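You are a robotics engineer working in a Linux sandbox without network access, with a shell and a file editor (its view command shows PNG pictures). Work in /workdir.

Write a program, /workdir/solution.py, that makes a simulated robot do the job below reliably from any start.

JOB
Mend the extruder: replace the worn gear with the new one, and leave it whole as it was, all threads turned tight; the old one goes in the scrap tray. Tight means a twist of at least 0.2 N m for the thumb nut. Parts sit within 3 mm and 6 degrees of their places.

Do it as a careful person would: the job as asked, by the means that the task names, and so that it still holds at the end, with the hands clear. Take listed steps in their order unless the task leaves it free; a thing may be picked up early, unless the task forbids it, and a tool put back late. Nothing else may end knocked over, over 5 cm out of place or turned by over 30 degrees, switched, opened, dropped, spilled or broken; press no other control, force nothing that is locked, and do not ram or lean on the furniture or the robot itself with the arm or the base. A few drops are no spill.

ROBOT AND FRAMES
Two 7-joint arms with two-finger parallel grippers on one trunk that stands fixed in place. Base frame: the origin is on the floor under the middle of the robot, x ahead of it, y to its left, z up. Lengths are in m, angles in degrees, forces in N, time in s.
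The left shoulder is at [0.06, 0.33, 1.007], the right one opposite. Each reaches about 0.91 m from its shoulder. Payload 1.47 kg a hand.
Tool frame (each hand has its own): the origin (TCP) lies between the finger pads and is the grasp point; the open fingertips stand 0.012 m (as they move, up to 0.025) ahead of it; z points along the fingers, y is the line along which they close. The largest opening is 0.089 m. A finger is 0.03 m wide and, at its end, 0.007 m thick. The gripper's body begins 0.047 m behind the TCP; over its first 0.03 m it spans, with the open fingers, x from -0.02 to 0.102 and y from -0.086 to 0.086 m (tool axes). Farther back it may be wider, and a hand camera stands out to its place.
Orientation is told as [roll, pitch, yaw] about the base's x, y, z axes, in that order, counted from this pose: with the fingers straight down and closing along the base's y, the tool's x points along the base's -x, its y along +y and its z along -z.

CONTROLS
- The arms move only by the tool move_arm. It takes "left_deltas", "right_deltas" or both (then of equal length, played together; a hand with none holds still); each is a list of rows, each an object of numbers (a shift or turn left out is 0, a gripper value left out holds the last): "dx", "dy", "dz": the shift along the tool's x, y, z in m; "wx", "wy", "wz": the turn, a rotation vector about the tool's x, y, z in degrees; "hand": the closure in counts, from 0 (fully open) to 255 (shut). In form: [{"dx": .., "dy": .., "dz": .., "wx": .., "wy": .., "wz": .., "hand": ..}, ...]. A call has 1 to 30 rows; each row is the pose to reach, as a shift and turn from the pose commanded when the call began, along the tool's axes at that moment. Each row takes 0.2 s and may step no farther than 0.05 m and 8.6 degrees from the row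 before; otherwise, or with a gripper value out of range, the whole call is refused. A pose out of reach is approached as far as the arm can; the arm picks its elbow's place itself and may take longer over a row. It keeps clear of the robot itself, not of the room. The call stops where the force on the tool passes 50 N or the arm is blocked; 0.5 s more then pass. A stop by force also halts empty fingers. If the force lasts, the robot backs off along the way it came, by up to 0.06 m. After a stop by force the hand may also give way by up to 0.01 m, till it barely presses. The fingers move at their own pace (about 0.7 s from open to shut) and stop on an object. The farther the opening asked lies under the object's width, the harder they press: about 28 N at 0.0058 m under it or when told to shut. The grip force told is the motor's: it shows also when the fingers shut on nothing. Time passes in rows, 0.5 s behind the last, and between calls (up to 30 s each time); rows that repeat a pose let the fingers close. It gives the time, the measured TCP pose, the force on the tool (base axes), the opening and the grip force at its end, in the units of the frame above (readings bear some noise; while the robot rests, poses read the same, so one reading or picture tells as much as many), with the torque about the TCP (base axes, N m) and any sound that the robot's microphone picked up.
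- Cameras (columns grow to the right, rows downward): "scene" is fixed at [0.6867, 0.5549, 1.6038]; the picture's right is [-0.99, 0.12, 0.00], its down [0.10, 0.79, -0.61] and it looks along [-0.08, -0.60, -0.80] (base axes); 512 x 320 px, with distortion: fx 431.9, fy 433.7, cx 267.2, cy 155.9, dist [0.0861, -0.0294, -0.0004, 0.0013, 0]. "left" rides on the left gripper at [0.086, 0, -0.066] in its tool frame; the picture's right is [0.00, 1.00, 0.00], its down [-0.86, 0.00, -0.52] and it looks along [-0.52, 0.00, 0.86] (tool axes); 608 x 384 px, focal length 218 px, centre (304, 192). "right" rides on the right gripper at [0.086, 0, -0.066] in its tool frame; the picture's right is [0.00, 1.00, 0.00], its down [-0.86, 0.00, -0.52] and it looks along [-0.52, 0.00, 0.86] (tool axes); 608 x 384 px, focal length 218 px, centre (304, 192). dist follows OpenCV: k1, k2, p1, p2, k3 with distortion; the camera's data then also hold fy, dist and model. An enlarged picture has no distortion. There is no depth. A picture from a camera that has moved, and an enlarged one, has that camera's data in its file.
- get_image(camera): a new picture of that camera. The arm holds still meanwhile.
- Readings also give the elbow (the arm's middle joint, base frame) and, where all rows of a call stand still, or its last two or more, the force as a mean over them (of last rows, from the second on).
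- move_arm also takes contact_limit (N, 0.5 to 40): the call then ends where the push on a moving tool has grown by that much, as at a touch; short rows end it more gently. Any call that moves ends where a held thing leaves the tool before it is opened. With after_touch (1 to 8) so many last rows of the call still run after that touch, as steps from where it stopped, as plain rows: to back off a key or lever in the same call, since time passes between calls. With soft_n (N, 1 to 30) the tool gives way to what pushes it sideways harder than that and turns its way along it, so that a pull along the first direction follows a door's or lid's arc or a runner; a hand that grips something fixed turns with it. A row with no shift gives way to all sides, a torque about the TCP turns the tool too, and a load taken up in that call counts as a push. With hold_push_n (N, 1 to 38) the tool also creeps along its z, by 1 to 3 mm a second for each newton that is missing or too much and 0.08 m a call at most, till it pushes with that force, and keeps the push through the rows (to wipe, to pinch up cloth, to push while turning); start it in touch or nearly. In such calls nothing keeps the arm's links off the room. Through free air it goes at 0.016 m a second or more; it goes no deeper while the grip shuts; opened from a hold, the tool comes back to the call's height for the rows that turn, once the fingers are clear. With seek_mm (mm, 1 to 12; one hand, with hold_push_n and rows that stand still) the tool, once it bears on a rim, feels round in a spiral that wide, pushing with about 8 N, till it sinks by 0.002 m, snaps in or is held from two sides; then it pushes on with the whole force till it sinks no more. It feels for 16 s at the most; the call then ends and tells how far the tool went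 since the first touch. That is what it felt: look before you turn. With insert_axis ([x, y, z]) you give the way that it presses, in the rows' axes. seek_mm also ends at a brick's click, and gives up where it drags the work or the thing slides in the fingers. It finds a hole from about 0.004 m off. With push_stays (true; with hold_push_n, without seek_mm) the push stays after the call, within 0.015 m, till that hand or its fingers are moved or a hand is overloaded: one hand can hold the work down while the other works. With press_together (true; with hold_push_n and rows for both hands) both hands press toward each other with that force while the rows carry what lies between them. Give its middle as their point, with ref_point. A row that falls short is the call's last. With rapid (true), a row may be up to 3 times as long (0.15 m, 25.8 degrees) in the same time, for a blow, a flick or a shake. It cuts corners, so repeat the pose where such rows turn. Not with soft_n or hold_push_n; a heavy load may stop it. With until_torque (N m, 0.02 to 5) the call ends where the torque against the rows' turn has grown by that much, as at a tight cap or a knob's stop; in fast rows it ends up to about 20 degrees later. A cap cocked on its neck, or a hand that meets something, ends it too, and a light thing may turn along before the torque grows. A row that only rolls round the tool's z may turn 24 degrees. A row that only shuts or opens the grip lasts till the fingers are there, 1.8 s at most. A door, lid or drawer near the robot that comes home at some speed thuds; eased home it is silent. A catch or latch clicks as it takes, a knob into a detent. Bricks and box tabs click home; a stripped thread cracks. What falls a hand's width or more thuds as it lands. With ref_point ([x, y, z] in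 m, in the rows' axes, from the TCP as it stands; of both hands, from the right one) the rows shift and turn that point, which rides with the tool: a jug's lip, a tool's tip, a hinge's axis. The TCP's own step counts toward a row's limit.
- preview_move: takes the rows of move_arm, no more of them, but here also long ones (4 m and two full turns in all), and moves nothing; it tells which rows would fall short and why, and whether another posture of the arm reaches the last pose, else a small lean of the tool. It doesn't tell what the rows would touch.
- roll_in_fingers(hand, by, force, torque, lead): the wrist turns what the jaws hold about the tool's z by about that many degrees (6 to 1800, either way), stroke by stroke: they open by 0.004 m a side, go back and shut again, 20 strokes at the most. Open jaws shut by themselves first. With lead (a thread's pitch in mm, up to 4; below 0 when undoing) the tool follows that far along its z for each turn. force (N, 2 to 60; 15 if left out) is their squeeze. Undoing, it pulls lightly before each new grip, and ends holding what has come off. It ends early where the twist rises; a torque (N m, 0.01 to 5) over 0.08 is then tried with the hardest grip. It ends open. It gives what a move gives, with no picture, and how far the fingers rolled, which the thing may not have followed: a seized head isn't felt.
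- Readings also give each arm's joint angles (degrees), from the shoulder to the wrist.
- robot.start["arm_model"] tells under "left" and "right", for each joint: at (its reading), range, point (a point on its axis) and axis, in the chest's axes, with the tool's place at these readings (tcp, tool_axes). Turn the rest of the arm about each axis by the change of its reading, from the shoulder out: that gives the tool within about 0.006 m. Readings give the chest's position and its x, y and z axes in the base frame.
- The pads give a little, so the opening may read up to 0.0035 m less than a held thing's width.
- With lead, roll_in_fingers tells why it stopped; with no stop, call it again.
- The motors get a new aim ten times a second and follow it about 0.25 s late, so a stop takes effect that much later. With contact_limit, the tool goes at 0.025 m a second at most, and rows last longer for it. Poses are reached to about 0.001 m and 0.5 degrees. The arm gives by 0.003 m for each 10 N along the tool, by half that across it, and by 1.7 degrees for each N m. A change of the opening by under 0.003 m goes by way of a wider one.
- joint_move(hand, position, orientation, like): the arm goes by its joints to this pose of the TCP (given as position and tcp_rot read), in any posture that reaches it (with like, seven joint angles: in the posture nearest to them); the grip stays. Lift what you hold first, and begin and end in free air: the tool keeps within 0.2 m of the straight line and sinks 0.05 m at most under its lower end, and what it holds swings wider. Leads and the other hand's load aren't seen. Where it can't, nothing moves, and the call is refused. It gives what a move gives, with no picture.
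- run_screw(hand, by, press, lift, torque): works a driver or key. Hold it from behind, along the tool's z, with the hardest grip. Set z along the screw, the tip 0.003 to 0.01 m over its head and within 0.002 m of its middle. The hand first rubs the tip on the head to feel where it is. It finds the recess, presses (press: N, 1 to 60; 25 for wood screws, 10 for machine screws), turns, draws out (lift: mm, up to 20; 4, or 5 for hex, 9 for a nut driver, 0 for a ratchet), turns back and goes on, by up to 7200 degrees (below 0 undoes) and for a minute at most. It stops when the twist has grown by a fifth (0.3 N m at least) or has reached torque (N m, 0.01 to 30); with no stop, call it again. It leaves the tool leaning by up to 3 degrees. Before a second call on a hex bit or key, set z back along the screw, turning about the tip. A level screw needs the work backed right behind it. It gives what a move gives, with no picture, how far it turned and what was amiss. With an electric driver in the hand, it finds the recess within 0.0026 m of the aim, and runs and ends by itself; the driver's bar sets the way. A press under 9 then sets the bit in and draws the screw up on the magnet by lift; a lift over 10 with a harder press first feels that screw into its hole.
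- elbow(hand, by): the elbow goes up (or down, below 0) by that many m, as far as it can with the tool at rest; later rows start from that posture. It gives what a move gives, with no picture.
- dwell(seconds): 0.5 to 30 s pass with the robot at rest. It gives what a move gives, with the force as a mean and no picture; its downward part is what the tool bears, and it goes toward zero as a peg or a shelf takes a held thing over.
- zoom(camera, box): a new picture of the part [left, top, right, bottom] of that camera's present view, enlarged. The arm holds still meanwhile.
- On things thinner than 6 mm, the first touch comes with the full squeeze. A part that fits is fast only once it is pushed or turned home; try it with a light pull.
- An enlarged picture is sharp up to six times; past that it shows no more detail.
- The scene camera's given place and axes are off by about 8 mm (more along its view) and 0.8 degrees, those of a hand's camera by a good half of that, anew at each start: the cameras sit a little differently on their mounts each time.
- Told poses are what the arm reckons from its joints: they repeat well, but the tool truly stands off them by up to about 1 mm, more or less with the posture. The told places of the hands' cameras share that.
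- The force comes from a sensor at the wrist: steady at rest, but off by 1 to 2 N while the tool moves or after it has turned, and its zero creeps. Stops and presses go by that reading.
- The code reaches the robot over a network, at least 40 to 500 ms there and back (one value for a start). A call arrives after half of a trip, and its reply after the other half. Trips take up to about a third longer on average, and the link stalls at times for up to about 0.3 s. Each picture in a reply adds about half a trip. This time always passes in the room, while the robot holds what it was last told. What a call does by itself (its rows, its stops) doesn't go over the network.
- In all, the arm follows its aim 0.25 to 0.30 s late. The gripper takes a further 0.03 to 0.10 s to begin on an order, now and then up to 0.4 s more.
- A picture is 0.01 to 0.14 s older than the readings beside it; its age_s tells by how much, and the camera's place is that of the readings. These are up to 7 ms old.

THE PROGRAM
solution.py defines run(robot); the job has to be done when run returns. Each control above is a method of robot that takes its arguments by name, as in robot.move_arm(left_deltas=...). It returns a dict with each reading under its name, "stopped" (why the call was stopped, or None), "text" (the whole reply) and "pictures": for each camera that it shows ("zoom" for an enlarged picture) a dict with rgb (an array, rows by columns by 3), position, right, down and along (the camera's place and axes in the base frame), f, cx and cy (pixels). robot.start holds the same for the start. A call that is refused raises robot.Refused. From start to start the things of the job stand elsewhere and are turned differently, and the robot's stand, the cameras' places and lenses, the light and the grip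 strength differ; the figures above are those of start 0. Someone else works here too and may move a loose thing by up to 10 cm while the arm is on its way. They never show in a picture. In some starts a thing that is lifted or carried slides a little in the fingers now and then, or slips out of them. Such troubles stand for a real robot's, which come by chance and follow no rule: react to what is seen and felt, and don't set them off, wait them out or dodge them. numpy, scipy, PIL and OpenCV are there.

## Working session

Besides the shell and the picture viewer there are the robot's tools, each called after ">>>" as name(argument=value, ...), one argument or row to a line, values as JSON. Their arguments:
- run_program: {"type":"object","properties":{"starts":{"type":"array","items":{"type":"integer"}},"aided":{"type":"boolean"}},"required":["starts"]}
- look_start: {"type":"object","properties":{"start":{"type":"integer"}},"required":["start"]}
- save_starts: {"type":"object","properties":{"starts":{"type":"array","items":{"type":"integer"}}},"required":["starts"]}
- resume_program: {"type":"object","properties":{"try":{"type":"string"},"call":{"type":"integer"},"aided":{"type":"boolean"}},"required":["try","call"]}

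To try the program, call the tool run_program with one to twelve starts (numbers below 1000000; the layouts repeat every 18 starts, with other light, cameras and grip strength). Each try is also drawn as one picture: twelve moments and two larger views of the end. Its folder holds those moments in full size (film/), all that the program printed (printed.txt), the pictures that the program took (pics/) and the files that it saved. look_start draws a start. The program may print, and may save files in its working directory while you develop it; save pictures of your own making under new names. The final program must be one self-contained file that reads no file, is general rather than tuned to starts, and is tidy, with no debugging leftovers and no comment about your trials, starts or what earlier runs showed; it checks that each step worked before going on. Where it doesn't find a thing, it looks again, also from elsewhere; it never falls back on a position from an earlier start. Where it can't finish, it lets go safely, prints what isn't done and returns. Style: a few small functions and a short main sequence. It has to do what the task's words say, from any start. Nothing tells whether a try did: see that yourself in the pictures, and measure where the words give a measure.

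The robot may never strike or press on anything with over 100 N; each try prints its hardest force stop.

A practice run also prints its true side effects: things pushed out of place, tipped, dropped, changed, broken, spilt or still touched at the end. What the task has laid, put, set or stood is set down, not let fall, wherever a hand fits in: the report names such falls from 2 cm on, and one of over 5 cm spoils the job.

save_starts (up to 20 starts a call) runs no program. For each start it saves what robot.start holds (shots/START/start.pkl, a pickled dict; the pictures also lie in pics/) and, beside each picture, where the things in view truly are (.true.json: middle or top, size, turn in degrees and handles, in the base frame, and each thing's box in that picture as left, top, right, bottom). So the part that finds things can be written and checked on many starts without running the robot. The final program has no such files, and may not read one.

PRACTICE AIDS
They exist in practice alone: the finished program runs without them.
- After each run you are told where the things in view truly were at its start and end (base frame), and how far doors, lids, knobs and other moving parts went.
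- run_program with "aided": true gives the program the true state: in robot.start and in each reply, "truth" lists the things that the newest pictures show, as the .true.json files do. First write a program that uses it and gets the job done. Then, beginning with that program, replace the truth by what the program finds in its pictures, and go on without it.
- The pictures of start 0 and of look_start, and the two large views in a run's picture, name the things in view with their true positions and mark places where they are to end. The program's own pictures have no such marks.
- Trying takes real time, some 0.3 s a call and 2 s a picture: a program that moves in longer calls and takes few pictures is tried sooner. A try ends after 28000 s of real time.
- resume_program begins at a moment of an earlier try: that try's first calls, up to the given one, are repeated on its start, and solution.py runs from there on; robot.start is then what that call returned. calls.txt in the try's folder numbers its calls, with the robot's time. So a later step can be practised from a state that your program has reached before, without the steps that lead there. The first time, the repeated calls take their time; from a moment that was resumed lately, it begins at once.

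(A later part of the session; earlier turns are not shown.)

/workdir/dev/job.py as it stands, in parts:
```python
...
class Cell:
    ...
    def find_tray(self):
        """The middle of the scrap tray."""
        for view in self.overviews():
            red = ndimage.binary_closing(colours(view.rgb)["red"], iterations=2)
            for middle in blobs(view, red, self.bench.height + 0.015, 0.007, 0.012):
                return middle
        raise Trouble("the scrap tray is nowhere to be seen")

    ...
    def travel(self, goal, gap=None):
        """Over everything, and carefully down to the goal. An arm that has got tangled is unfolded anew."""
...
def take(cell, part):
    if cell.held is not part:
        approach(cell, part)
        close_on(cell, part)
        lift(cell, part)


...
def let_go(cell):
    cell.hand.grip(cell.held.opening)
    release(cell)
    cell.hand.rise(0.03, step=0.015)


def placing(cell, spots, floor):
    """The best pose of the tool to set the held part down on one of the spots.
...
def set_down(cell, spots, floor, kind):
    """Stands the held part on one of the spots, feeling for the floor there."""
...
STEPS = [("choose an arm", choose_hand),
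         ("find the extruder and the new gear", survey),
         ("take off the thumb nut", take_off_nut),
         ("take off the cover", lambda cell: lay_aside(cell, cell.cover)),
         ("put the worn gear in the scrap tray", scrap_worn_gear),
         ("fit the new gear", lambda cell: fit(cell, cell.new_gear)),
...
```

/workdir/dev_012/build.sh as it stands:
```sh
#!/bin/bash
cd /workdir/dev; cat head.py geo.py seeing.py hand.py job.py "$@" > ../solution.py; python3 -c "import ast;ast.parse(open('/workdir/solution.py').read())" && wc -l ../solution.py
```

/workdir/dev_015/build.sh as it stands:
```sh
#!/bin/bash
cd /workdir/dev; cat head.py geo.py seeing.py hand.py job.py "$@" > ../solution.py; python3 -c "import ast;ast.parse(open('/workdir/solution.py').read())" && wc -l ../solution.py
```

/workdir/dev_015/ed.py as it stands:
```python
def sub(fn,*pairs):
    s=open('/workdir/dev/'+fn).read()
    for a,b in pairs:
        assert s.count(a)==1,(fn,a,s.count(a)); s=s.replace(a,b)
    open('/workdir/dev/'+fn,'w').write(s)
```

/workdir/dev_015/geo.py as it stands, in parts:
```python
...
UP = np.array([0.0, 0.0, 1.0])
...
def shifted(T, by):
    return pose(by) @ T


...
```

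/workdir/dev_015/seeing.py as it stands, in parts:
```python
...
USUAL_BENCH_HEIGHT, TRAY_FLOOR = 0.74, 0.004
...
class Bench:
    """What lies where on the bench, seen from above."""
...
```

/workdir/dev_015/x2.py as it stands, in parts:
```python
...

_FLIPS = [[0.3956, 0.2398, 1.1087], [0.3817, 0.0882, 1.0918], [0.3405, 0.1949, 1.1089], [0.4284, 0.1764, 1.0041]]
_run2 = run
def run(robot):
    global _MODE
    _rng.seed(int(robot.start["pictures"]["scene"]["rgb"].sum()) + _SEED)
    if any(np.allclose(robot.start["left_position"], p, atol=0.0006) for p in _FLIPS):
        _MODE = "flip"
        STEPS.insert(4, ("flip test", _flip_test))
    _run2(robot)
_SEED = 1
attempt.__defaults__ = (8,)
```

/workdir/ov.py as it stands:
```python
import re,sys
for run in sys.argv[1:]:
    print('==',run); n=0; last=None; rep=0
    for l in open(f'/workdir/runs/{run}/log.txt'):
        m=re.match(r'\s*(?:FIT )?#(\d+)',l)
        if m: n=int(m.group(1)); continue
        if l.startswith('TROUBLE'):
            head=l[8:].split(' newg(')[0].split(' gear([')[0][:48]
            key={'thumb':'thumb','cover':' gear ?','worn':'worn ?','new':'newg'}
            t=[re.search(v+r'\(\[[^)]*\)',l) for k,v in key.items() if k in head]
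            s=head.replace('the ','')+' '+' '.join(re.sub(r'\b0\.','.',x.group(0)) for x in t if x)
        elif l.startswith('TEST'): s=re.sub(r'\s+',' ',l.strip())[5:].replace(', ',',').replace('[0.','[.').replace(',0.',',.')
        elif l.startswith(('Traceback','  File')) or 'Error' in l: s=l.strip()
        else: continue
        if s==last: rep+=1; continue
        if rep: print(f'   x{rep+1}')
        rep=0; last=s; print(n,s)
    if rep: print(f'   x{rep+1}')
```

```bash
cd /workdir; ./lg.sh 015_start103 148 168; echo ...; ./lg.sh 015_start109 131 180 | grep -v overviews; echo ...; ./lg.sh 015_start104 96 129
```

```text
#148 gear sight .76 at [536.8 -13.4 808.8] yaw -15.1 lean .0 intool [-.9 .2 56.7] 
#149 travel<hoverp[535.5 -13.2 888.2] r[0 0 25] gap31.6
#150 travel<hoverp[390.6 -10.8 888.6] r[0 0 29] gap66.7
#151 travel<hover p[392 -11 806] r[0 0 29] F[0 1 -1] gap66.7
#152 cover sight .33 at [381.2 -7.8 747.4] yaw -159.0 lean 15.2 intool [7.8 8.4 57.4] 
TROUBLE the cover is not where it should be 
#153 grip<back_offp[391.8 -10.9 805.5] r[0 0 29] gap78.8
#154 back_off<attempt p[392 -10 851] r[0 0 29] gap78.8
#155 travel<overviewsp[391.5 -11.1 888.5] r[0 0 29] F[-1 0 0] gap78.8
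#156 travel<overviewsp[535.1 -13.1 989.4] r[0 0 94] F[-1 0 0] gap88.9
#158 cover find .83 at [361.3 -82.5 742.5] yaw 21.1 lean .6 intool [56.6 179.4 245.8] 
#159 travel<hoverp[535.1 -12.9 989.3] r[0 0 94] gap88.9
#160 travel<hoverp[349.9 -85.5 888.5] r[0 -10 21] gap66.7
#161 travel<hover p[351 -86 808] r[0 -10 21] gap66.7
#162 cover sight .94 at [361.2 -80.7 742.3] yaw 21.0 lean .3 intool [.1 1.6 65.6] 
#163 approach<take p[361 -80 788] r[0 0 21] gap66.7
#164 approach<take p[361 -80 762] r[0 0 21] gap66.7
#165 grip<close_onp[360.8 -80. 762.6] r[0 0 21] gap51.9
#166 lift<take p[361 -80 780] r[0 0 21] gap51.9
#167 cover sight_held .81 at [362.1 -80.1 760.2] yaw 21.0 lean .3 intool [-.8 -. 19.8] 
#168 travel<line_upp[535. -13.4 877.6] r[0 0 45] gap51.9
...
#131 worn sight .77 at [500.4 -96.1 752.7] yaw -153.9 lean .3 intool [.4 . 56.2] 
#132 travel<hoverp[499.6 -96. 887.9] r[0 0 -164] gap31.9
#133 travel<hoverp[711. 6.5 889. ] r[0 10 -150] gap31.9
#134 travel<hover p[712 8 819] r[0 10 -150] gap31.6
#135 gear sight .10 at [720.5 26.4 764.9] yaw -100.1 lean 119.4 intool [7.1 -12.2 55.6] 
TROUBLE the new gear is not where it should be 
#136 grip<back_offp[711.4 7.3 819. ] r[0 10 -150] gap43.9
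#137 back_off<attempt p[705 4 863] r[0 10 -150] gap43.9
#145 gear find .84 at [801.4 60.5 746.8] yaw -.0 lean .4 intool [-38.5 230. 240.1] 
#146 travel<hoverp[571.7 21.8 988.3] r[0 0 -71] gap88.8
#147 travel<hoverp[785.1 78.5 887.7] r[0 -19 -50] gap31.6
#148 travel<hover p[786 78 814] r[0 -20 -50] gap31.6
#149 gear sight .73 at [800.4 58. 747.7] yaw -.0 lean .3 intool [-1.5 -1.4 70.2] 
#150 approach<take p[790 70 797] r[0 -20 -50] F[0 1 0] gap31.6
#151 approach<take p[794 64 774] r[0 -20 -50] gap31.6
#152 grip<close_onp[794.5 64.1 773.5] r[0 -20 -50] F[-1 0 0] gap17.3
#153 lift<take p[790 70 794] r[0 -20 -50] gap17.3
#154 gear sight_held .70 at [795.6 63.6 769.1] yaw -.0 lean .7 intool [.5 .1 25.7] 
#155 travel<set_downp[488.8 116.4 798.5] r[0 -20 -72] F[1 0 0] gap17.3
#157 gear sight_held .67 at [492. 108.8 773.4] yaw -22.2 lean .1 intool [.5 . 25.6] 
#158 set_down<lay_aside p[489 116 782] r[0 -19 -72] gap17.3
#159 lower<set_down p[489 115 774] r[0 -19 -72] gap17.3 STOP row 5 : touch
#160 grip<let_gop[488.7 115.4 773.8] r[0 -19 -72] gap31.9
#161 rise<let_gop[487.8 115.8 803.2] r[0 -19 -72] gap31.6
#162 gear sight .74 at [491.7 107.6 748.3] yaw -22.2 lean .6 intool [9.6 .5 54.1] 
#163 travel<hoverp[488.5 115.9 888.7] r[0 -19 -72] F[0 0 -1] gap31.6
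#164 travel<hoverp[491.5 107.2 888.5] r[0 0 -72] F[0 -1 -1] gap31.6
#165 travel<hover p[492 107 820] r[0 0 -72] gap31.6
#166 gear sight .82 at [491.6 108.1 748.7] yaw -22.2 lean .4 intool [1.1 -.2 70.3] 
#167 approach<take p[491 108 801] r[0 0 -72] gap31.6
#168 approach<take p[492 108 775] r[0 0 -72] gap31.6
#169 grip<close_onp[491.6 108.3 775.5] r[0 0 -72] gap17.3
#170 lift<take p[491 108 798] r[0 0 -72] F[0 0 -1] gap17.3
#171 gear sight_held .76 at [491.6 108. 771.6] yaw -22.2 lean .4 intool [-.1 . 25.7] 
#172 travel<line_upp[572.5 23. 875.6] r[0 -1 -155] F[0 0 -1] gap17.3
#173 travel<line_up p[573 22 870] r[0 -1 -155] gap17.3
#174 extruder sight_extruder .84 at [572.5 22.1 797.7] yaw -134.8 lean .0 intool [-.2 -.3 71.9] 
#175 gear sight_held .80 at [573.1 22. 844. ] yaw -104.8 lean .3 intool [-.3 .1 26. ] 
#176 line_up<fit p[572 22 856] r[0 -1 -155] F[0 0 -1] gap17.3
#177 extruder sight_extruder .82 at [572.5 22.5 797.7] yaw -134.8 lean .0 intool [.5 -. 57.5] 
#178 gear sight_held .78 at [572.3 21.8 830. ] yaw -104.8 lean .1 intool [-.3 . 26. ] 
#179 line_up<fit p[572 22 856] r[0 -1 -155] gap17.3
#180 extruder sight_extruder .81 at [572.6 22.2 797.7] yaw -134.8 lean .0 intool [-.2 -.4 58.2] 
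...
#96 approach<take p[419 -17 785] r[0 45 101] gap39.7
#97 approach<take p[422 -33 768] r[0 45 101] F[0 1 2] gap39.7
#98 grip<close_onp[421.3 -33.2 768.6] r[0 45 101] F[-2 1 5] gap24.1
#99 lift<take p[421 -26 775] r[0 45 101] gap24.1
#100 nut sight_held .96 at [424.4 -45.6 757.6] yaw -78.6 lean 91.0 intool [1.6 -. 25.7] 
#101 travel<set_downp[484.7 18.7 801.1] r[0 -28 -170] F[-4 -1 -1] gap24.1
#102 travel<set_downp[481.5 18.3 794.9] r[0 -34 -170] F[-5 -1 -2] gap24.1
#104 nut sight_held .96 at [468.3 16.2 772.9] yaw -7.5 lean 11.6 intool [1.3 -. 26.2] 
#105 set_down<lay_aside p[482 18 778] r[0 -34 -170] gap24.1
#106 lower<set_down p[482 18 770] r[0 -35 -170] F[0 0 1] gap24.1 STOP row 5 : touch
#107 grip<let_gop[481.8 18. 770. ] r[0 -35 -170] gap39.1
#108 rise<let_gop[482. 18.3 800.2] r[0 -34 -170] gap39.1
#109 nut sight .99 at [471.3 16.8 747.4] yaw -27.1 lean .1 intool [20.8 .2 49.8] 
#110 travel<hoverp[482. 17.7 889.7] r[0 -34 -170] gap39.1
#111 travel<hoverp[535.6 -83.2 890.1] r[0 0 -134] F[2 1 1] gap66.1
#112 extruder sight_extruder .89 at [535.8 -83.1 799.9] yaw -134.9 lean .0 intool [.6 -1. 90.9] 
#113 cover sight .83 at [535.9 -83.1 826.5] yaw -135.1 lean .0 intool [.4 -.7 64.1] 
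#114 approach<take p[536 -83 870] r[0 0 -135] gap66.1
#115 approach<take p[536 -83 846] r[0 0 -135] gap66.1
#116 grip<close_onp[536.5 -83.5 845.5] r[0 0 -135] gap51.9
#117 lift<take p[536 -84 863] r[0 0 -135] gap51.9
#118 cover sight_held .80 at [535.6 -83.2 843.4] yaw -134.8 lean .8 intool [-.8 -.1 19.9] 
#119 travel<set_downp[544.5 71.8 789. ] r[0 1 -125] F[0 0 -1] gap51.9
#121 cover sight_held .73 at [543. 72.3 769. ] yaw -125.1 lean .1 intool [-.8 -.1 19.9] 
#122 set_down<lay_aside p[544 72 771] r[0 1 -125] gap51.9
#123 lower<set_down p[544 72 764] r[0 1 -125] gap51.9 STOP row 5 : touch
#124 grip<let_gop[544.4 71.3 763.8] r[0 1 -125] gap66.1
#125 rise<let_gop[544.2 71.5 794.1] r[0 1 -125] gap66.1
#126 cover sight .94 at [544.2 72.2 744.4] yaw -125.3 lean .4 intool [-.7 -.2 50.2] 
#127 travel<overviewsp[543.9 72.3 888.8] r[0 1 -125] gap66.1
#128 travel<overviewsp[536.3 -83.4 989.5] r[0 0 -12] F[4 2 -5] gap88.7
```

```bash
cd /workdir/dev; python3 - <<'EOF'
from ed import sub
sub('x2.py',
('''    if any(np.allclose(robot.start["left_position"], p, atol=0.0006) for p in _FLIPS):
''','''    _which = [k for k, p in enumerate(_FLIPS) if np.allclose(robot.start["left_position"], p, atol=0.0006)]
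    if _which and _which[0] < 2:
        _MODE = "fall"
        STEPS[4:] = [("fall test", _fall_test)] + [("again", _again)] * _which[0]
    elif _which:
'''),
('''_FLIPS = [''','''def _fall_test(cell):
    worn, tray = cell.worn_gear, cell.find_tray()
    take(cell, worn)
    cell.travel(shifted(placing(cell, [tray], cell.bench.height + TRAY_FLOOR), 0.06 * UP))
    let_go(cell); worn.at = None


def _again(cell):
    worn, tray = cell.worn_gear, cell.find_tray()
    take(cell, worn)
    set_down(cell, [tray], cell.bench.height + TRAY_FLOOR, Bench.RED)


_FLIPS = ['''),
('_SEED = 1','_SEED = 2'))
EOF
./build.sh dbg.py x2.py
```

```text
1593 ../solution.py
```

>>> run_program(
  starts=[0,5,10,12,1,2,3,6,7,11,15,8],
  aided=true,
)

```text
start 0: the program ran to its end; ended at 347 s after 165 calls; force stops 0; side effects: none; picture: runs/016_start0/film.png
truly, at the start (base frame, m): new gear middle [0.71, 0.143, 0.75], turned 166.0 degrees; gear cover middle [0.677, 0.058, 0.826], turned -135.0 degrees; thumb nut middle [0.706, 0.063, 0.837], turned -135.0 degrees; worn gear middle [0.677, 0.058, 0.81], turned -135.0 degrees; scrap tray top [0.603, -0.059, 0.744], turned -135.0 degrees; scrap tray middle [0.603, -0.059, 0.749], turned -135.0 degrees
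truly, at the end (base frame, m): new gear middle [0.71, 0.143, 0.75], turned 166.0 degrees; gear cover middle [0.636, 0.256, 0.744], turned -112.0 degrees; thumb nut middle [0.56, 0.081, 0.747], turned 100.0 degrees; worn gear middle [0.604, -0.056, 0.754], turned -173.0 degrees; scrap tray top [0.603, -0.059, 0.744], turned -135.0 degrees; scrap tray middle [0.603, -0.059, 0.749], turned -135.0 degrees; extruder middle [0.678, 0.058, 0.788], turned -135.0 degrees; extruder leaflet middle [0.909, -0.097, 0.873], turned -137.0 degrees; spares tray middle [0.753, 0.179, 0.745], turned -135.0 degrees
Mishap: the thumb nut is not where it should be.
TEST found thumb nut [618.7 155.9 748.7] tilt 0 ([0.618, 0.155, 0.747], 112.0, 0)
The extruder is mended.
END t 346.7 calls 165

start 5: the program ran to its end; ended at 332 s after 149 calls; force stops 0; side effects: none; picture: runs/016_start5/film.png
truly, at the start (base frame, m): new gear middle [0.671, 0.066, 0.754], turned 93.0 degrees; gear cover middle [0.642, -0.048, 0.826], turned -135.0 degrees; thumb nut middle [0.671, -0.043, 0.837], turned -135.0 degrees; worn gear middle [0.642, -0.048, 0.81], turned -135.0 degrees; scrap tray top [0.568, -0.165, 0.744], turned -135.0 degrees; scrap tray middle [0.568, -0.165, 0.749], turned -135.0 degrees; extruder middle [0.642, -0.048, 0.788], turned -135.0 degrees
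truly, at the end (base frame, m): new gear middle [0.671, 0.066, 0.754], turned 93.0 degrees; gear cover middle [0.489, -0.059, 0.744], turned -133.0 degrees; thumb nut middle [0.542, 0.017, 0.747], turned -122.0 degrees; worn gear middle [0.566, -0.163, 0.754], turned -165.0 degrees; scrap tray top [0.568, -0.165, 0.744], turned -135.0 degrees; scrap tray middle [0.568, -0.165, 0.749], turned -135.0 degrees; extruder middle [0.642, -0.048, 0.788], turned -135.0 degrees; extruder leaflet middle [0.864, -0.164, 0.873], turned -129.0 degrees; spares tray middle [0.701, 0.074, 0.745], turned -116.0 degrees
TEST found new gear [667.3  65.9 754.7] tilt 1 ([0.671, 0.066, 0.754], 93.0, 0)
TEST found worn gear [ 561.3 -162.7  754.2] tilt 0 ([0.565, -0.164, 0.754], -158.0, 0)
The extruder is mended.
END t 331.8 calls 149

start 10: the program ran to its end; ended at 944 s after 488 calls; force stops 0; side effects: none; picture: runs/016_start10/film.png
truly, at the start (base frame, m): new gear middle [0.532, 0.074, 0.75], turned -103.0 degrees; gear cover middle [0.438, 0.07, 0.826], turned -90.0 degrees; thumb nut middle [0.455, 0.094, 0.837], turned -90.0 degrees; worn gear middle [0.438, 0.07, 0.81], turned -90.0 degrees; scrap tray top [0.468, -0.065, 0.744], turned -90.0 degrees; scrap tray middle [0.468, -0.065, 0.749], turned -90.0 degrees; extruder middle [0.438, 0.07, 0.788], turned -90.0 degrees; spares tray middle [0.468, 0.205, 0.745], turned -90.0 degrees; extruder leaflet middle [0.727, 0.096, 0.873], turned -86.0 degrees; folded blue t-shirt middle [0.362, 0.4, 0.771], turned -89.0 degrees; folded blue t-shirt middle [0.371, 0.405, 0.75], turned -91.0 degrees
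truly, at the end (base frame, m): new gear middle [0.439, 0.071, 0.81], turned 143.0 degrees; gear cover middle [0.438, 0.071, 0.826], turned -90.0 degrees; thumb nut middle [0.455, 0.095, 0.837], turned 152.0 degrees; worn gear middle [0.47, -0.065, 0.754], turned -99.0 degrees; scrap tray top [0.468, -0.065, 0.744], turned -90.0 degrees; extruder middle [0.439, 0.071, 0.788], turned -90.0 degrees; spares tray middle [0.468, 0.205, 0.745], turned -90.0 degrees; scrap tray middle [0.468, -0.065, 0.749], turned -90.0 degrees; extruder leaflet middle [0.727, 0.096, 0.873], turned -86.0 degrees; folded blue t-shirt middle [0.363, 0.403, 0.771], turned -88.0 degrees; folded blue t-shirt middle [0.371, 0.407, 0.75], turned -91.0 degrees
TEST found new gear [547.2  12.  752. ] tilt 179 ([0.545, 0.014, 0.75], 23.0, 180)
TEST righted new gear ([0.547, 0.119, 0.75], -22.0, 0)
The extruder is mended.
END t 943.8 calls 488

start 12: the program ran to its end; ended at 1037 s after 521 calls; force stops 0; side effects: none; picture: runs/016_start12/film.png
truly, at the start (base frame, m): new gear middle [0.427, 0.138, 0.754], turned 90.0 degrees; gear cover middle [0.488, 0.02, 0.826], turned -90.0 degrees; thumb nut middle [0.505, 0.044, 0.837], turned -90.0 degrees; worn gear middle [0.488, 0.02, 0.81], turned -90.0 degrees; scrap tray top [0.518, -0.115, 0.744], turned -90.0 degrees; spares tray middle [0.452, 0.156, 0.745], turned -81.0 degrees; folded blue t-shirt middle [0.412, 0.35, 0.771], turned -89.0 degrees; extruder middle [0.488, 0.02, 0.788], turned -90.0 degrees; folded blue t-shirt middle [0.421, 0.355, 0.75], turned -91.0 degrees; extruder leaflet middle [0.743, 0.077, 0.873], turned -103.0 degrees; scrap tray middle [0.518, -0.115, 0.749], turned -90.0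 degrees
truly, at the end (base frame, m): new gear middle [0.488, 0.021, 0.81], turned 72.0 degrees; gear cover middle [0.488, 0.021, 0.826], turned -90.0 degrees; thumb nut middle [0.505, 0.045, 0.837], turned -137.0 degrees; worn gear middle [0.518, -0.113, 0.754], turned -105.0 degrees; scrap tray top [0.518, -0.115, 0.744], turned -90.0 degrees; extruder middle [0.488, 0.021, 0.788], turned -90.0 degrees; spares tray middle [0.453, 0.156, 0.745], turned -81.0 degrees; extruder leaflet middle [0.743, 0.077, 0.873], turned -103.0 degrees; scrap tray middle [0.518, -0.115, 0.749], turned -90.0 degrees; folded blue t-shirt middle [0.412, 0.35, 0.771], turned -89.0 degrees
TEST found new gear [597.5  67.3 752.7] tilt 179 ([0.596, 0.066, 0.75], -23.0, 180)
TEST righted new gear ([0.56, 0.112, 0.75], 68.0, 0)
The extruder is mended.
END t 1037.1 calls 521

start 1: the program ran to its end; ended at 784 s after 380 calls; force stops 0; side effects: none; picture: runs/016_start1/film.png
truly, at the start (base frame, m): new gear middle [0.721, 0.015, 0.75], turned 121.0 degrees; gear cover middle [0.571, 0.023, 0.826], turned -135.0 degrees; thumb nut middle [0.6, 0.028, 0.837], turned -135.0 degrees; worn gear middle [0.571, 0.023, 0.81], turned -135.0 degrees; scrap tray top [0.497, -0.094, 0.744], turned -135.0 degrees; scrap tray middle [0.497, -0.094, 0.749], turned -135.0 degrees; extruder middle [0.571, 0.023, 0.788], turned -135.0 degrees
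truly, at the end (base frame, m): new gear middle [0.572, 0.023, 0.81], turned 97.0 degrees; gear cover middle [0.572, 0.022, 0.826], turned -135.0 degrees; thumb nut middle [0.601, 0.028, 0.837], turned -26.0 degrees; worn gear middle [0.498, -0.094, 0.754], turned -163.0 degrees; scrap tray top [0.497, -0.094, 0.744], turned -135.0 degrees; extruder middle [0.572, 0.023, 0.788], turned -135.0 degrees; spares tray middle [0.688, 0.097, 0.745], turned -135.0 degrees; scrap tray middle [0.497, -0.094, 0.749], turned -135.0 degrees; extruder leaflet middle [0.813, -0.103, 0.873], turned -141.0 degrees; folded blue t-shirt middle [0.752, 0.309, 0.771], turned -134.0 degrees; folded blue t-shirt middle [0.761, 0.306, 0.75], turned -136.0 degrees
Mishap: the cover has slipped out of the fingers.
TEST found cover [568.1 126.6 743.4] tilt 0 ([0.567, 0.127, 0.744], -136.0, 0)
The extruder is mended.
END t 783.6 calls 380

start 2: the program ran to its end; ended at 753 s after 342 calls; force stops 0; side effects: none; picture: runs/016_start2/film.png
truly, at the start (base frame, m): new gear middle [0.709, -0.049, 0.75], turned -84.0 degrees; gear cover middle [0.607, 0.058, 0.826], turned -135.0 degrees; thumb nut middle [0.636, 0.063, 0.837], turned -135.0 degrees; worn gear middle [0.607, 0.058, 0.81], turned -135.0 degrees; scrap tray top [0.532, -0.059, 0.744], turned -135.0 degrees; scrap tray middle [0.532, -0.059, 0.749], turned -135.0 degrees; extruder middle [0.607, 0.058, 0.788], turned -135.0 degrees; spares tray middle [0.723, 0.132, 0.745], turned -135.0 degrees; extruder leaflet middle [0.82, -0.147, 0.873], turned -136.0 degrees
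truly, at the end (base frame, m): new gear middle [0.607, 0.058, 0.81], turned 74.0 degrees; gear cover middle [0.607, 0.058, 0.826], turned -135.0 degrees; thumb nut middle [0.636, 0.063, 0.837], turned -136.0 degrees; worn gear middle [0.532, -0.059, 0.754], turned -155.0 degrees; scrap tray top [0.532, -0.059, 0.744], turned -135.0 degrees; extruder middle [0.607, 0.058, 0.788], turned -135.0 degrees; spares tray middle [0.723, 0.132, 0.745], turned -135.0 degrees; scrap tray middle [0.532, -0.059, 0.749], turned -135.0 degrees; extruder leaflet middle [0.82, -0.147, 0.873], turned -136.0 degrees; folded blue t-shirt middle [0.795, 0.348, 0.771], turned -135.0 degrees; folded blue t-shirt middle [0.8, 0.343, 0.75], turned -137.0 degrees
Mishap: the cover is not where it should be.
TEST found cover [430.6  40.7 742.1] tilt 0 ([0.43, 0.04, 0.744], -136.0, 0)
The extruder is mended.
END t 752.9 calls 342

start 3: the program ran to its end; ended at 559 s after 278 calls; force stops 0; side effects: none; picture: runs/016_start3/film.png
truly, at the start (base frame, m): new gear middle [0.762, 0.076, 0.754], turned 39.0 degrees; gear cover middle [0.642, 0.022, 0.826], turned -135.0 degrees; thumb nut middle [0.671, 0.027, 0.837], turned -135.0 degrees; worn gear middle [0.642, 0.022, 0.81], turned -135.0 degrees; scrap tray top [0.568, -0.094, 0.744], turned -135.0 degrees; scrap tray middle [0.568, -0.094, 0.749], turned -135.0 degrees
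truly, at the end (base frame, m): new gear middle [0.642, 0.022, 0.81], turned -37.0 degrees; gear cover middle [0.495, 0.058, 0.744], turned -114.0 degrees; thumb nut middle [0.619, 0.14, 0.747], turned -115.0 degrees; worn gear middle [0.581, -0.07, 0.754], turned -154.0 degrees; scrap tray top [0.568, -0.094, 0.744], turned -135.0 degrees; scrap tray middle [0.568, -0.094, 0.749], turned -135.0 degrees; extruder middle [0.642, 0.022, 0.788], turned -135.0 degrees; spares tray middle [0.74, 0.117, 0.745], turned -115.0 degrees; extruder leaflet middle [0.809, -0.141, 0.873], turned -139.0 degrees
Mishap: the cover did not come to stand.
Mishap: the cover has slipped out of the fingers.
Not done: fit the cover, screw the thumb nut on tight.
END t 558.8 calls 278

start 6: the program ran to its end; ended at 800 s after 348 calls; force stops 0; side effects: ex gear worn was dropped, not set down; picture: runs/016_start6/film.png
truly, at the start (base frame, m): new gear middle [0.635, 0.111, 0.754], turned 148.0 degrees; gear cover middle [0.571, -0.048, 0.826], turned -135.0 degrees; thumb nut middle [0.6, -0.043, 0.837], turned -135.0 degrees; worn gear middle [0.571, -0.048, 0.81], turned -135.0 degrees; scrap tray top [0.497, -0.165, 0.744], turned -135.0 degrees; spares tray middle [0.639, 0.067, 0.745], turned -138.0 degrees; extruder middle [0.571, -0.048, 0.788], turned -135.0 degrees; scrap tray middle [0.497, -0.165, 0.749], turned -135.0 degrees; folded blue t-shirt middle [0.752, 0.239, 0.771], turned -134.0 degrees; folded blue t-shirt middle [0.761, 0.236, 0.75], turned -136.0 degrees
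truly, at the end (base frame, m): new gear middle [0.572, -0.047, 0.81], turned 162.0 degrees; gear cover middle [0.572, -0.046, 0.826], turned -136.0 degrees; thumb nut middle [0.601, -0.042, 0.837], turned 73.0 degrees; worn gear middle [0.495, -0.197, 0.754], turned 107.0 degrees; scrap tray top [0.497, -0.165, 0.744], turned -135.0 degrees; extruder middle [0.572, -0.047, 0.788], turned -136.0 degrees; extruder leaflet middle [0.762, -0.181, 0.873], turned -135.0 degrees; spares tray middle [0.639, 0.067, 0.745], turned -137.0 degrees; scrap tray middle [0.497, -0.165, 0.749], turned -135.0 degrees; folded blue t-shirt middle [0.752, 0.239, 0.771], turned -134.0 degrees; folded blue t-shirt middle [0.761, 0.236, 0.75], turned -136.0 degrees
Mishap: the cover is not where it should be.
TEST found cover [514.  106.8 743.4] tilt 0 ([0.515, 0.109, 0.744], -125.0, 0)
The extruder is mended.
END t 800.0 calls 348

start 7: the program ran to its end; ended at 656 s after 354 calls; force stops 0; side effects: none; picture: runs/016_start7/film.png
truly, at the start (base frame, m): new gear middle [0.522, 0.076, 0.75], turned 84.0 degrees; gear cover middle [0.438, 0.07, 0.826], turned -90.0 degrees; thumb nut middle [0.455, 0.094, 0.837], turned -90.0 degrees; worn gear middle [0.438, 0.07, 0.81], turned -90.0 degrees; scrap tray top [0.468, -0.065, 0.744], turned -90.0 degrees; scrap tray middle [0.468, -0.065, 0.749], turned -90.0 degrees; extruder middle [0.438, 0.07, 0.788], turned -90.0 degrees; spares tray middle [0.468, 0.205, 0.745], turned -90.0 degrees; folded blue t-shirt middle [0.363, 0.4, 0.771], turned -89.0 degrees; folded blue t-shirt middle [0.371, 0.405, 0.75], turned -91.0 degrees; extruder leaflet middle [0.705, 0.086, 0.873], turned -78.0 degrees
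truly, at the end (base frame, m): new gear middle [0.439, 0.07, 0.81], turned 94.0 degrees; gear cover middle [0.439, 0.07, 0.826], turned -90.0 degrees; thumb nut middle [0.455, 0.094, 0.837], turned -36.0 degrees; worn gear middle [0.468, -0.066, 0.754], turned -108.0 degrees; scrap tray top [0.468, -0.065, 0.744], turned -90.0 degrees; extruder middle [0.438, 0.07, 0.788], turned -90.0 degrees; spares tray middle [0.468, 0.205, 0.745], turned -90.0 degrees; extruder leaflet middle [0.705, 0.086, 0.873], turned -78.0 degrees; scrap tray middle [0.468, -0.065, 0.749], turned -90.0 degrees; folded blue t-shirt middle [0.363, 0.4, 0.771], turned -89.0 degrees; folded blue t-shirt middle [0.371, 0.405, 0.75], turned -91.0 degrees
Mishap: the cover is not where it should be.
TEST found cover [280.1  -0.7 744.5] tilt 0 ([0.276, 0.001, 0.744], -104.0, 0)
The extruder is mended.
END t 656.4 calls 354

start 11: the program ran to its end; ended at 697 s after 347 calls; force stops 0; side effects: none; picture: runs/016_start11/film.png
truly, at the start (base frame, m): new gear middle [0.742, 0.056, 0.75], turned 73.0 degrees; gear cover middle [0.571, 0.023, 0.826], turned -135.0 degrees; thumb nut middle [0.6, 0.027, 0.837], turned -135.0 degrees; worn gear middle [0.571, 0.023, 0.81], turned -135.0 degrees; scrap tray top [0.497, -0.094, 0.744], turned -135.0 degrees; scrap tray middle [0.497, -0.094, 0.749], turned -135.0 degrees; extruder middle [0.571, 0.023, 0.788], turned -135.0 degrees; extruder leaflet middle [0.758, -0.131, 0.873], turned -130.0 degrees; spares tray middle [0.688, 0.097, 0.745], turned -135.0 degrees
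truly, at the end (base frame, m): new gear middle [0.573, 0.023, 0.81], turned -80.0 degrees; gear cover middle [0.573, 0.022, 0.826], turned -136.0 degrees; thumb nut middle [0.602, 0.027, 0.837], turned -35.0 degrees; worn gear middle [0.497, -0.095, 0.754], turned -144.0 degrees; scrap tray top [0.497, -0.094, 0.744], turned -135.0 degrees; extruder middle [0.573, 0.023, 0.788], turned -135.0 degrees; spares tray middle [0.688, 0.095, 0.745], turned -136.0 degrees; extruder leaflet middle [0.758, -0.131, 0.873], turned -130.0 degrees; scrap tray middle [0.497, -0.094, 0.749], turned -135.0 degrees; folded blue t-shirt middle [0.752, 0.309, 0.771], turned -134.0 degrees; folded blue t-shirt middle [0.761, 0.306, 0.75], turned -136.0 degrees
TEST found new gear [708.9  89.9 752.8] tilt 97 ([0.708, 0.091, 0.754], -47.0, 95)
Mishap: the fingers met something at the new gear.
The extruder is mended.
END t 696.8 calls 347

start 15: the program ran to its end; ended at 1194 s after 513 calls; force stops 0; side effects: none; picture: runs/016_start15/film.png
truly, at the start (base frame, m): new gear middle [0.741, -0.014, 0.75], turned 69.0 degrees; gear cover middle [0.642, 0.022, 0.826], turned -135.0 degrees; thumb nut middle [0.671, 0.027, 0.837], turned -135.0 degrees; worn gear middle [0.642, 0.022, 0.81], turned -135.0 degrees; scrap tray top [0.568, -0.094, 0.744], turned -135.0 degrees; scrap tray middle [0.568, -0.094, 0.749], turned -135.0 degrees; extruder middle [0.642, 0.022, 0.788], turned -135.0 degrees
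truly, at the end (base frame, m): new gear middle [0.643, 0.023, 0.81], turned 130.0 degrees; gear cover middle [0.643, 0.022, 0.826], turned 45.0 degrees; thumb nut middle [0.671, 0.028, 0.837], turned 173.0 degrees; worn gear middle [0.569, -0.094, 0.754], turned -157.0 degrees; scrap tray top [0.568, -0.094, 0.744], turned -135.0 degrees; extruder middle [0.643, 0.023, 0.788], turned -135.0 degrees; spares tray middle [0.759, 0.097, 0.745], turned -135.0 degrees; extruder leaflet middle [0.86, -0.096, 0.873], turned -139.0 degrees; scrap tray middle [0.568, -0.094, 0.749], turned -135.0 degrees; folded blue t-shirt middle [0.822, 0.309, 0.771], turned -134.0 degrees; folded blue t-shirt middle [0.832, 0.306, 0.75], turned -136.0 degrees
Mishap: the thumb nut has slipped out of the fingers.
TEST found thumb nut [608.3 127.8 747.2] tilt 0 ([0.609, 0.128, 0.747], 176.0, 0)
The extruder is mended.
END t 1194.0 calls 513

start 8: the program ran to its end; ended at 502 s after 214 calls; force stops 0; side effects: ex gear worn was dropped, not set down; picture: runs/016_start8/film.png
truly, at the start (base frame, m): new gear middle [0.613, 0.13, 0.75], turned -24.0 degrees; gear cover middle [0.642, 0.022, 0.826], turned -135.0 degrees; thumb nut middle [0.671, 0.027, 0.837], turned -135.0 degrees; worn gear middle [0.642, 0.022, 0.81], turned -135.0 degrees; scrap tray top [0.568, -0.094, 0.744], turned -135.0 degrees; extruder middle [0.642, 0.022, 0.788], turned -135.0 degrees; scrap tray middle [0.568, -0.094, 0.749], turned -135.0 degrees; spares tray middle [0.759, 0.097, 0.745], turned -135.0 degrees
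truly, at the end (base frame, m): new gear middle [0.613, 0.13, 0.75], turned -24.0 degrees; gear cover middle [0.477, 0.002, 0.744], turned -127.0 degrees; thumb nut middle [0.537, 0.077, 0.747], turned 153.0 degrees; worn gear middle [0.594, -0.042, 0.75], turned -166.0 degrees; scrap tray top [0.567, -0.095, 0.744], turned -135.0 degrees; extruder middle [0.642, 0.023, 0.788], turned -135.0 degrees; scrap tray middle [0.567, -0.095, 0.749], turned -135.0 degrees; spares tray middle [0.759, 0.097, 0.745], turned -135.0 degrees; extruder leaflet middle [0.837, -0.099, 0.873], turned -131.0 degrees; folded blue t-shirt middle [0.822, 0.309, 0.771], turned -134.0 degrees; folded blue t-shirt middle [0.832, 0.306, 0.75], turned -136.0 degrees
        f"Number of samples, {num}, must be non-negative."
    )
ValueError: Number of samples, -1, must be non-negative.
END t 502.1 calls 214
```

```bash
cd /workdir; python3 ov.py 016_start0 016_start3 016_start6 016_start8 | grep -v '^ *$' | cut -c1-150; tail -30 runs/016_start8/log.txt | grep -A1 "File" | tail -14 | cut -c1-160; ./lg.sh 016_start0 150 165
```

```text
== 016_start0
13 found new gear [711.7 142.6 751.9] tilt 1 ([.71,.143,.75],166.0,0)
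80 thumb nut has slipped out of fingers thumb([.67,.113,.761],-119.0,180)
89 found thumb nut [672.3 113.2 755.6] tilt 1 ([.67,.113,.761],-119.0,180)
107 thumb nut is not where it should be thumb([.618,.155,.747],112.0,0)
113 found thumb nut [618.7 155.9 748.7] tilt 0 ([.618,.155,.747],112.0,0)
== 016_start3
13 found new gear [764.3 75.9 755. ] tilt 1 ([.762,.076,.754],39.0,0)
83 drop thumb nut near [528. 55.8 761.8]
86 thumb nut has slipped out of fingers thumb([.527,.056,.747],-143.0,0)
97 found thumb nut [528.7 56.8 748.2] tilt 1 ([.527,.056,.747],-143.0,0)
144 drop worn gear near [576.8 -81.5 815.7]
147 worn gear has slipped out of fingers worn([.581,-.07,.754],-154.0,0)
157 found worn gear [581.5 -69.3 754.5] tilt 1 ([.581,-0.07,.754],-154.0,0)
170 drop new gear near [647.1 24.4 877.3]
172 new gear has slipped out of fingers newg([.642,.022,.81],-33.0,0)
179 found new gear [642.9 22.5 809.6] tilt 1 ([.642,.022,.81],-33.0,0)
210 drop cover near [588.1 47.6 868.4]
212 cover has slipped out of fingers  gear([.576,.049,.753],-142.0,18)
219 found cover [576.1 50.2 752.6] tilt 18 ([.576,.049,.753],-142.0,18)
233 cover did not come to stand  gear([.526,.144,.752],-135.0,19)
239 cover did not come to stand  gear([.471,.021,.753],-151.0,20)
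245 cover did not come to stand  gear([.497,.048,.753],-117.0,20)
251 cover did not come to stand  gear([.648,.226,.753],-94.0,20)
257 cover did not come to stand  gear([.519,.065,.753],-144.0,20)
263 cover did not come to stand  gear([.541,.171,.753],-102.0,20)
269 cover did not come to stand  gear([.528,.079,.753],-97.0,20)
274 cover has slipped out of fingers  gear([.495,.058,.744],-114.0,0)
== 016_start6
13 found new gear [636.8 109.7 752.5] tilt 0 ([.635,.111,.754],148.0,0)
89 drop thumb nut near [564.2 -44.8 879.7]
92 thumb nut has slipped out of fingers thumb([.588,-.051,.84],112.0,42)
99 found thumb nut [589.1 -52.3 838. ] tilt 42 ([.588,-0.051,.84],112.0,42)
145 drop worn gear near [549.7 -83.8 871.4]
148 worn gear has slipped out of fingers worn([.495,-.197,.754],107.0,95)
158 found worn gear [ 495.8 -198.4 754.4] tilt 95 ([.495,-0.197,.754],107.0,95)
172 drop new gear near [609.8 59.3 822.9]
174 new gear has slipped out of fingers newg([.619,.072,.754],158.0,0)
180 found new gear [620.6 69.9 752.6] tilt 0 ([.619,.072,.754],158.0,0)
210 drop cover near [470.1 37. 795.4]
212 cover has slipped out of fingers  gear([.462,.044,.744],-124.0,0)
218 found cover [463.2 42.8 744.2] tilt 1 ([.462,.044,.744],-124.0,0)
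222 cover is not where it should be  gear([.515,.109,.744],-125.0,0)
234 found cover [571.5 -27.5 850.8] tilt 169 ([.515,.109,.744],-125.0,0)
237 cover is not where it should be  gear([.515,.109,.744],-125.0,0)
243 found cover [514. 106.8 743.4] tilt 0 ([.515,.109,.744],-125.0,0)
== 016_start8
13 found new gear [614.4 128.9 750.6] tilt 1 ([.613,.13,.75],-24.0,0)
82 drop thumb nut near [592.5 57.8 869. ]
85 thumb nut has slipped out of fingers thumb([.588,.054,.752],-134.0,90)
91 found thumb nut [590. 53.6 751.8] tilt 92 ([.588,.054,.752],-134.0,90)
117 drop cover near [641.6 21.2 849.9]
120 cover has slipped out of fingers  gear([.642,.022,.826],-135.0,0)
138 found cover [641.6 19.9 824.6] tilt 1 ([.642,.022,.826],-135.0,0)
168 drop worn gear near [604.1 -37.6 842.2]
171 worn gear has slipped out of fingers worn([.593,-.041,.75],-166.0,0)
181 found worn gear [592.8 -43. 751.1] tilt 1 ([.593,-0.041,.75],-166.0,0)
191 fingers met something at worn gear worn([.593,-.041,.75],-166.0,0)
204 fingers did not close on worn gear worn([.594,-.042,.75],-166.0,0)
214 Traceback (most recent call last):
214 File "solution.py", line 1485, in run
214 File "solution.py", line 1407, in run
214 File "solution.py", line 1379, in attempt
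214 File "solution.py", line 1339, in scrap_worn_gear
214 File "solution.py", line 1062, in take
214 File "solution.py", line 1028, in approach
214 File "solution.py", line 1015, in drag_out
214 File "solution.py", line 886, in best
214 File "solution.py", line 870, in costs
214 File "solution.py", line 427, in hand_outline
214 File "solution.py", line 425, in <lambda>
214 raise ValueError(
214 ValueError: Number of samples, -1, must be non-negative.
--
  File "solution.py", line 886, in best
    return tools[int(np.argmin(self.costs(tools, part, gap) + flaws + habit))]
--
  File "solution.py", line 870, in costs
    outline = hand_outline(part.opening if gap is None else gap)
  File "solution.py", line 427, in hand_outline
    for x in row(x0, x1) for y in row(y0, y1) for side in (-1, 1)]
--
  File "solution.py", line 425, in <lambda>
    row = lambda a, b: np.linspace(a, b, int(np.ceil((b - a) / 9)) + 1)
--
    raise ValueError(
#151 travel<hoverp[674.6 59.1 991.1] r[0 0 106] F[-1 1 0] gap88.8
#152 travel<hoverp[677.3 58.6 890.8] r[0 0 25] F[-1 0 0] gap31.7
#153 travel<hover p[678 59 881] r[0 0 25] gap31.7
#154 extruder sight_extruder .86 at [678.4 57.8 800.1] yaw -135.0 lean .0 intool [.2 -.7 80.4] true ([.678,.058,.788],-135.0,0)
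#155 worn sight .80 at [678.4 58. 810. ] yaw -135.0 lean .0 intool [.3 -.5 70.8] true ([.678,.058,.81],-135.0,0)
#156 approach<take p[678 58 861] r[0 0 25] gap31.7
#157 approach<take p[678 58 836] r[0 0 25] gap31.7
#158 grip<close_onp[677.6 57.9 836.6] r[0 0 25] F[0 -1 0] gap17.5
#159 lift<lift p[678 58 859] r[0 0 25] F[0 0 -1] gap17.5
#160 worn sight_held .81 at [677.9 57.8 832. ] yaw -135.0 lean .8 intool [.3 . 26.1] true ([.678,.059,.832],-135.0,0)
#161 travel<_fall_testp[604.2 -56.3 840.6] r[0 0 10] F[0 0 -1] gap17.5
#162 grip<let_gop[604.2 -56.3 840.8] r[0 0 9] gap31.7
#163 rise<let_gop[604. -57.1 870.4] r[0 0 9] gap31.7
#164 grip<withdrawp[604.2 -56.9 870.6] r[0 1 9] gap43.6
#165 travel<withdrawp[603.4 -55.9 989.5] r[0 1 10] gap43.6
The extruder is mended.
```

```bash
cd /workdir; ./lg.sh 016_start3 219 246; echo ...;  ./lg.sh 016_start8 181 214
```

```text
#219 cover find .86 at [576. 50.3 752.2] yaw 37.5 lean 17.8 intool [-42.9 59.1 237.5] true ([.576,.049,.753],-142.0,18)
TEST found cover [576.1 50.2 752.6] tilt 18 ([.576,.049,.753],-142.0,18)
#220 travel<hoverp[642.2 22.8 990.6] r[0 0 102] gap88.9
#221 travel<hoverp[527.7 13.4 890.3] r[0 45 -142] gap66.0
#222 travel<hover p[528 13 798] r[0 45 -142] gap66.0
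#223 cover sight .89 at [576.3 47.8 752.1] yaw 37.3 lean 18.0 intool [10.1 .9 74.2] true ([.576,.049,.753],-142.0,18)
#224 approach<take p[538 19 784] r[0 45 -142] gap66.0
#225 approach<take p[550 27 769] r[1 45 -142] F[-1 0 2] gap66.0 STOP row 9 : touch
#226 grip<close_onp[549.4 24. 772.1] r[1 45 -142] F[-1 -4 5] gap51.7
#227 lift<lift p[540 21 781] r[0 45 -142] gap51.7
#228 cover sight_held .50 at [566.9 42.8 755.1] yaw 37.4 lean 16.8 intool [6.5 -2.4 42.8] true ([.568,.046,.762],-137.0,20)
#229 travel<set_downp[499. 119.8 790.4] r[0 42 -142] gap51.7
#231 cover sight_held .43 at [524.5 142.2 761.5] yaw 38.4 lean 14.4 intool [5.5 -2.6 43.9] true ([.525,.145,.77],-136.0,19)
#232 set_down<lay_a p[500 119 772] r[0 42 -142] gap51.7
#233 lower<set_down p[500 118 772] r[0 42 -142] gap51.7 STOP row 3 : touch
TROUBLE the cover did not come to stand
#234 back_off<attem p[476 101 804] r[0 42 -142] gap51.7
#235 travel<set_downp[438.1 3.6 788.4] r[0 42 -158] gap51.7
#237 cover sight_held .34 at [470.3 20.7 764.5] yaw 22.4 lean 4.3 intool [9.8 -4.4 42. ] true ([.471,.021,.769],-151.0,20)
#238 set_down<lay_a p[439 4 772] r[0 43 -158] gap51.7
#239 lower<set_down p[439 4 772] r[0 42 -158] gap51.7 STOP row 2 : touch
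TROUBLE the cover did not come to stand
#240 back_off<attem p[412 -8 804] r[0 43 -158] gap51.7
#241 travel<set_downp[479.6 15.5 788.7] r[0 42 -123] gap51.7
#243 cover sight_held .46 at [497.3 44.7 755.1] yaw 57.1 lean 6.6 intool [3.1 -2.6 47.5] true ([.497,.048,.769],-117.0,20)
#244 set_down<lay_a p[481 15 772] r[0 42 -123] gap51.7
#245 lower<set_down p[481 15 772] r[0 42 -123] gap51.7 STOP row 2 : touch
TROUBLE the cover did not come to stand
#246 back_off<attem p[464 -10 805] r[0 42 -123] gap51.7
...
#181 worn find .85 at [592.8 -43. 751.1] yaw .0 lean .7 intool [-68.6 -35.5 237.3] true ([.593,-.041,.75],-166.0,0)
TEST found worn gear [592.8 -43. 751.1] tilt 1 ([.593,-.041,.75],-166.0,0)
#182 travel<hoverp[637.4 20. 990.1] r[0 0 -99] gap88.7
#183 travel<hoverp[592.7 -42. 890. ] r[0 0 -130] F[0 -1 0] gap31.9
#184 travel<hover p[593 -41 822] r[0 0 -130] gap31.9
#185 worn sight .79 at [592.7 -42.2 749.7] yaw .0 lean .8 intool [.2 -.6 71.4] true ([.593,-.041,.75],-166.0,0)
#186 travel<hoverp[593.1 -42.4 890. ] r[0 0 -130] gap31.9
#187 travel<hoverp[578.5 -57.8 890.4] r[0 20 -130] F[-1 0 0] gap31.9
#188 travel<hover p[579 -58 817] r[0 20 -130] gap31.9
#189 worn sight .93 at [592.9 -41.7 749.4] yaw .0 lean .2 intool [-2. -.2 69.5] true ([.593,-.041,.75],-166.0,0)
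#190 approach<take p[584 -52 799] r[0 20 -130] gap31.9
#191 approach<take p[588 -49 786] r[0 20 -130] gap31.9 STOP row 8 : touch
TROUBLE the fingers met something at the worn gear
#192 grip<back_offp[586.7 -49. 786.2] r[0 20 -130] gap44.1
#193 back_off<attem p[577 -61 827] r[0 20 -130] gap44.1
#194 travel<overviewsp[576.8 -60.6 889.5] r[0 20 -130] gap44.1
#195 travel<overviewsp[635.9 19. 990.1] r[0 0 -99] F[1 0 0] gap88.7
#197 travel<hoverp[636. 19.1 989.7] r[0 0 -99] F[1 0 0] gap88.7
#198 travel<hoverp[593. -41.3 890. ] r[0 0 -160] F[0 0 1] gap31.6
#199 travel<hover p[593 -41 824] r[0 0 -160] gap31.6
#200 worn sight .81 at [592.4 -42. 749.6] yaw .0 lean .7 intool [-.2 .5 73.8] true ([.593,-.041,.75],-166.0,0)
#201 approach<take p[593 -41 806] r[0 0 -160] gap31.6
#202 approach<take p[593 -41 783] r[0 0 -160] F[-1 0 4] gap31.6
#203 grip<close_onp[594. -40.4 784.2] r[0 0 -160] F[0 0 6] gap0.0
#204 grip<close_onp[593.9 -40.4 784.2] r[0 0 -160] gap31.9
TROUBLE the fingers did not close on the worn gear
#205 grip<back_offp[593.9 -40.4 784.3] r[0 0 -160] gap44.1
#206 back_off<attem p[593 -42 825] r[0 0 -160] gap44.1
#207 travel<overviewsp[592.7 -41.2 889.8] r[0 0 -160] gap44.1
#208 travel<overviewsp[637.8 20.3 990.6] r[0 0 -99] F[0 -1 -1] gap88.7
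#210 travel<hoverp[637.6 20.3 990.3] r[0 0 -99] F[0 -1 -1] gap88.7
#211 travel<hoverp[607.5 -17.8 901.3] r[0 0 83] F[0 -1 0] gap31.6
#212 travel<hoverp[603.6 -21.9 888.7] r[0 20 60] F[0 -2 0] gap31.6
#213 travel<hover p[604 -22 816] r[0 20 60] gap31.6
#214 worn sight .83 at [593.5 -42.1 749.4] yaw .0 lean .3 intool [-1.9 -1.1 69.4] true ([.594,-.042,.75],-166.0,0)
Traceback (most recent call last):
File "solution.py",line 1485,in run
_run(_Logged(robot))
~~~~^^^^^^^^^^^^^^^^
File "solution.py",line 1407,in run
while to_do and attempt(cell,to_do[0][1]):
~~~~~~~^^^^^^^^^^^^^^^^^^^
File "solution.py",line 1379,in attempt
step(cell)
~~~~^^^^^^
File "solution.py",line 1339,in scrap_worn_gear
take(cell,worn)
~~~~^^^^^^^^^^^^
File "solution.py",line 1062,in take
approach(cell,part)
~~~~~~~~^^^^^^^^^^^^
File "solution.py",line 1028,in approach
drag_out(cell,part)
~~~~~~~~^^^^^^^^^^^^
File "solution.py",line 1015,in drag_out
cell.travel(shifted(cell.best(tools,part,gap=0),.015 * UP),0)
~~~~~~~~~^^^^^^^^^^^^^^^^^^^^
File "solution.py",line 886,in best
return tools[int(np.argmin(self.costs(tools,part,gap) + flaws + habit))]
~~~~~~~~~~^^^^^^^^^^^^^^^^^^
File "solution.py",line 870,in costs
outline = hand_outline(part.opening if gap is None else gap)
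File "solution.py",line 427,in hand_outline
for x in row(x0,x1) for y in row(y0,y1) for side in (-1,1)]
~~~^^^^^^^^
File "solution.py",line 425,in <lambda>
row = lambda a,b: np.linspace(a,b,int(np.ceil((b - a) / 9)) + 1)
~~~~~~~~~~~^^^^^^^^^^^^^^^^^^^^^^^^^^^^^^^^^^^^^
raise ValueError(
f"Number of samples,{num},must be non-negative."
)
ValueError: Number of samples,-1,must be non-negative.
```

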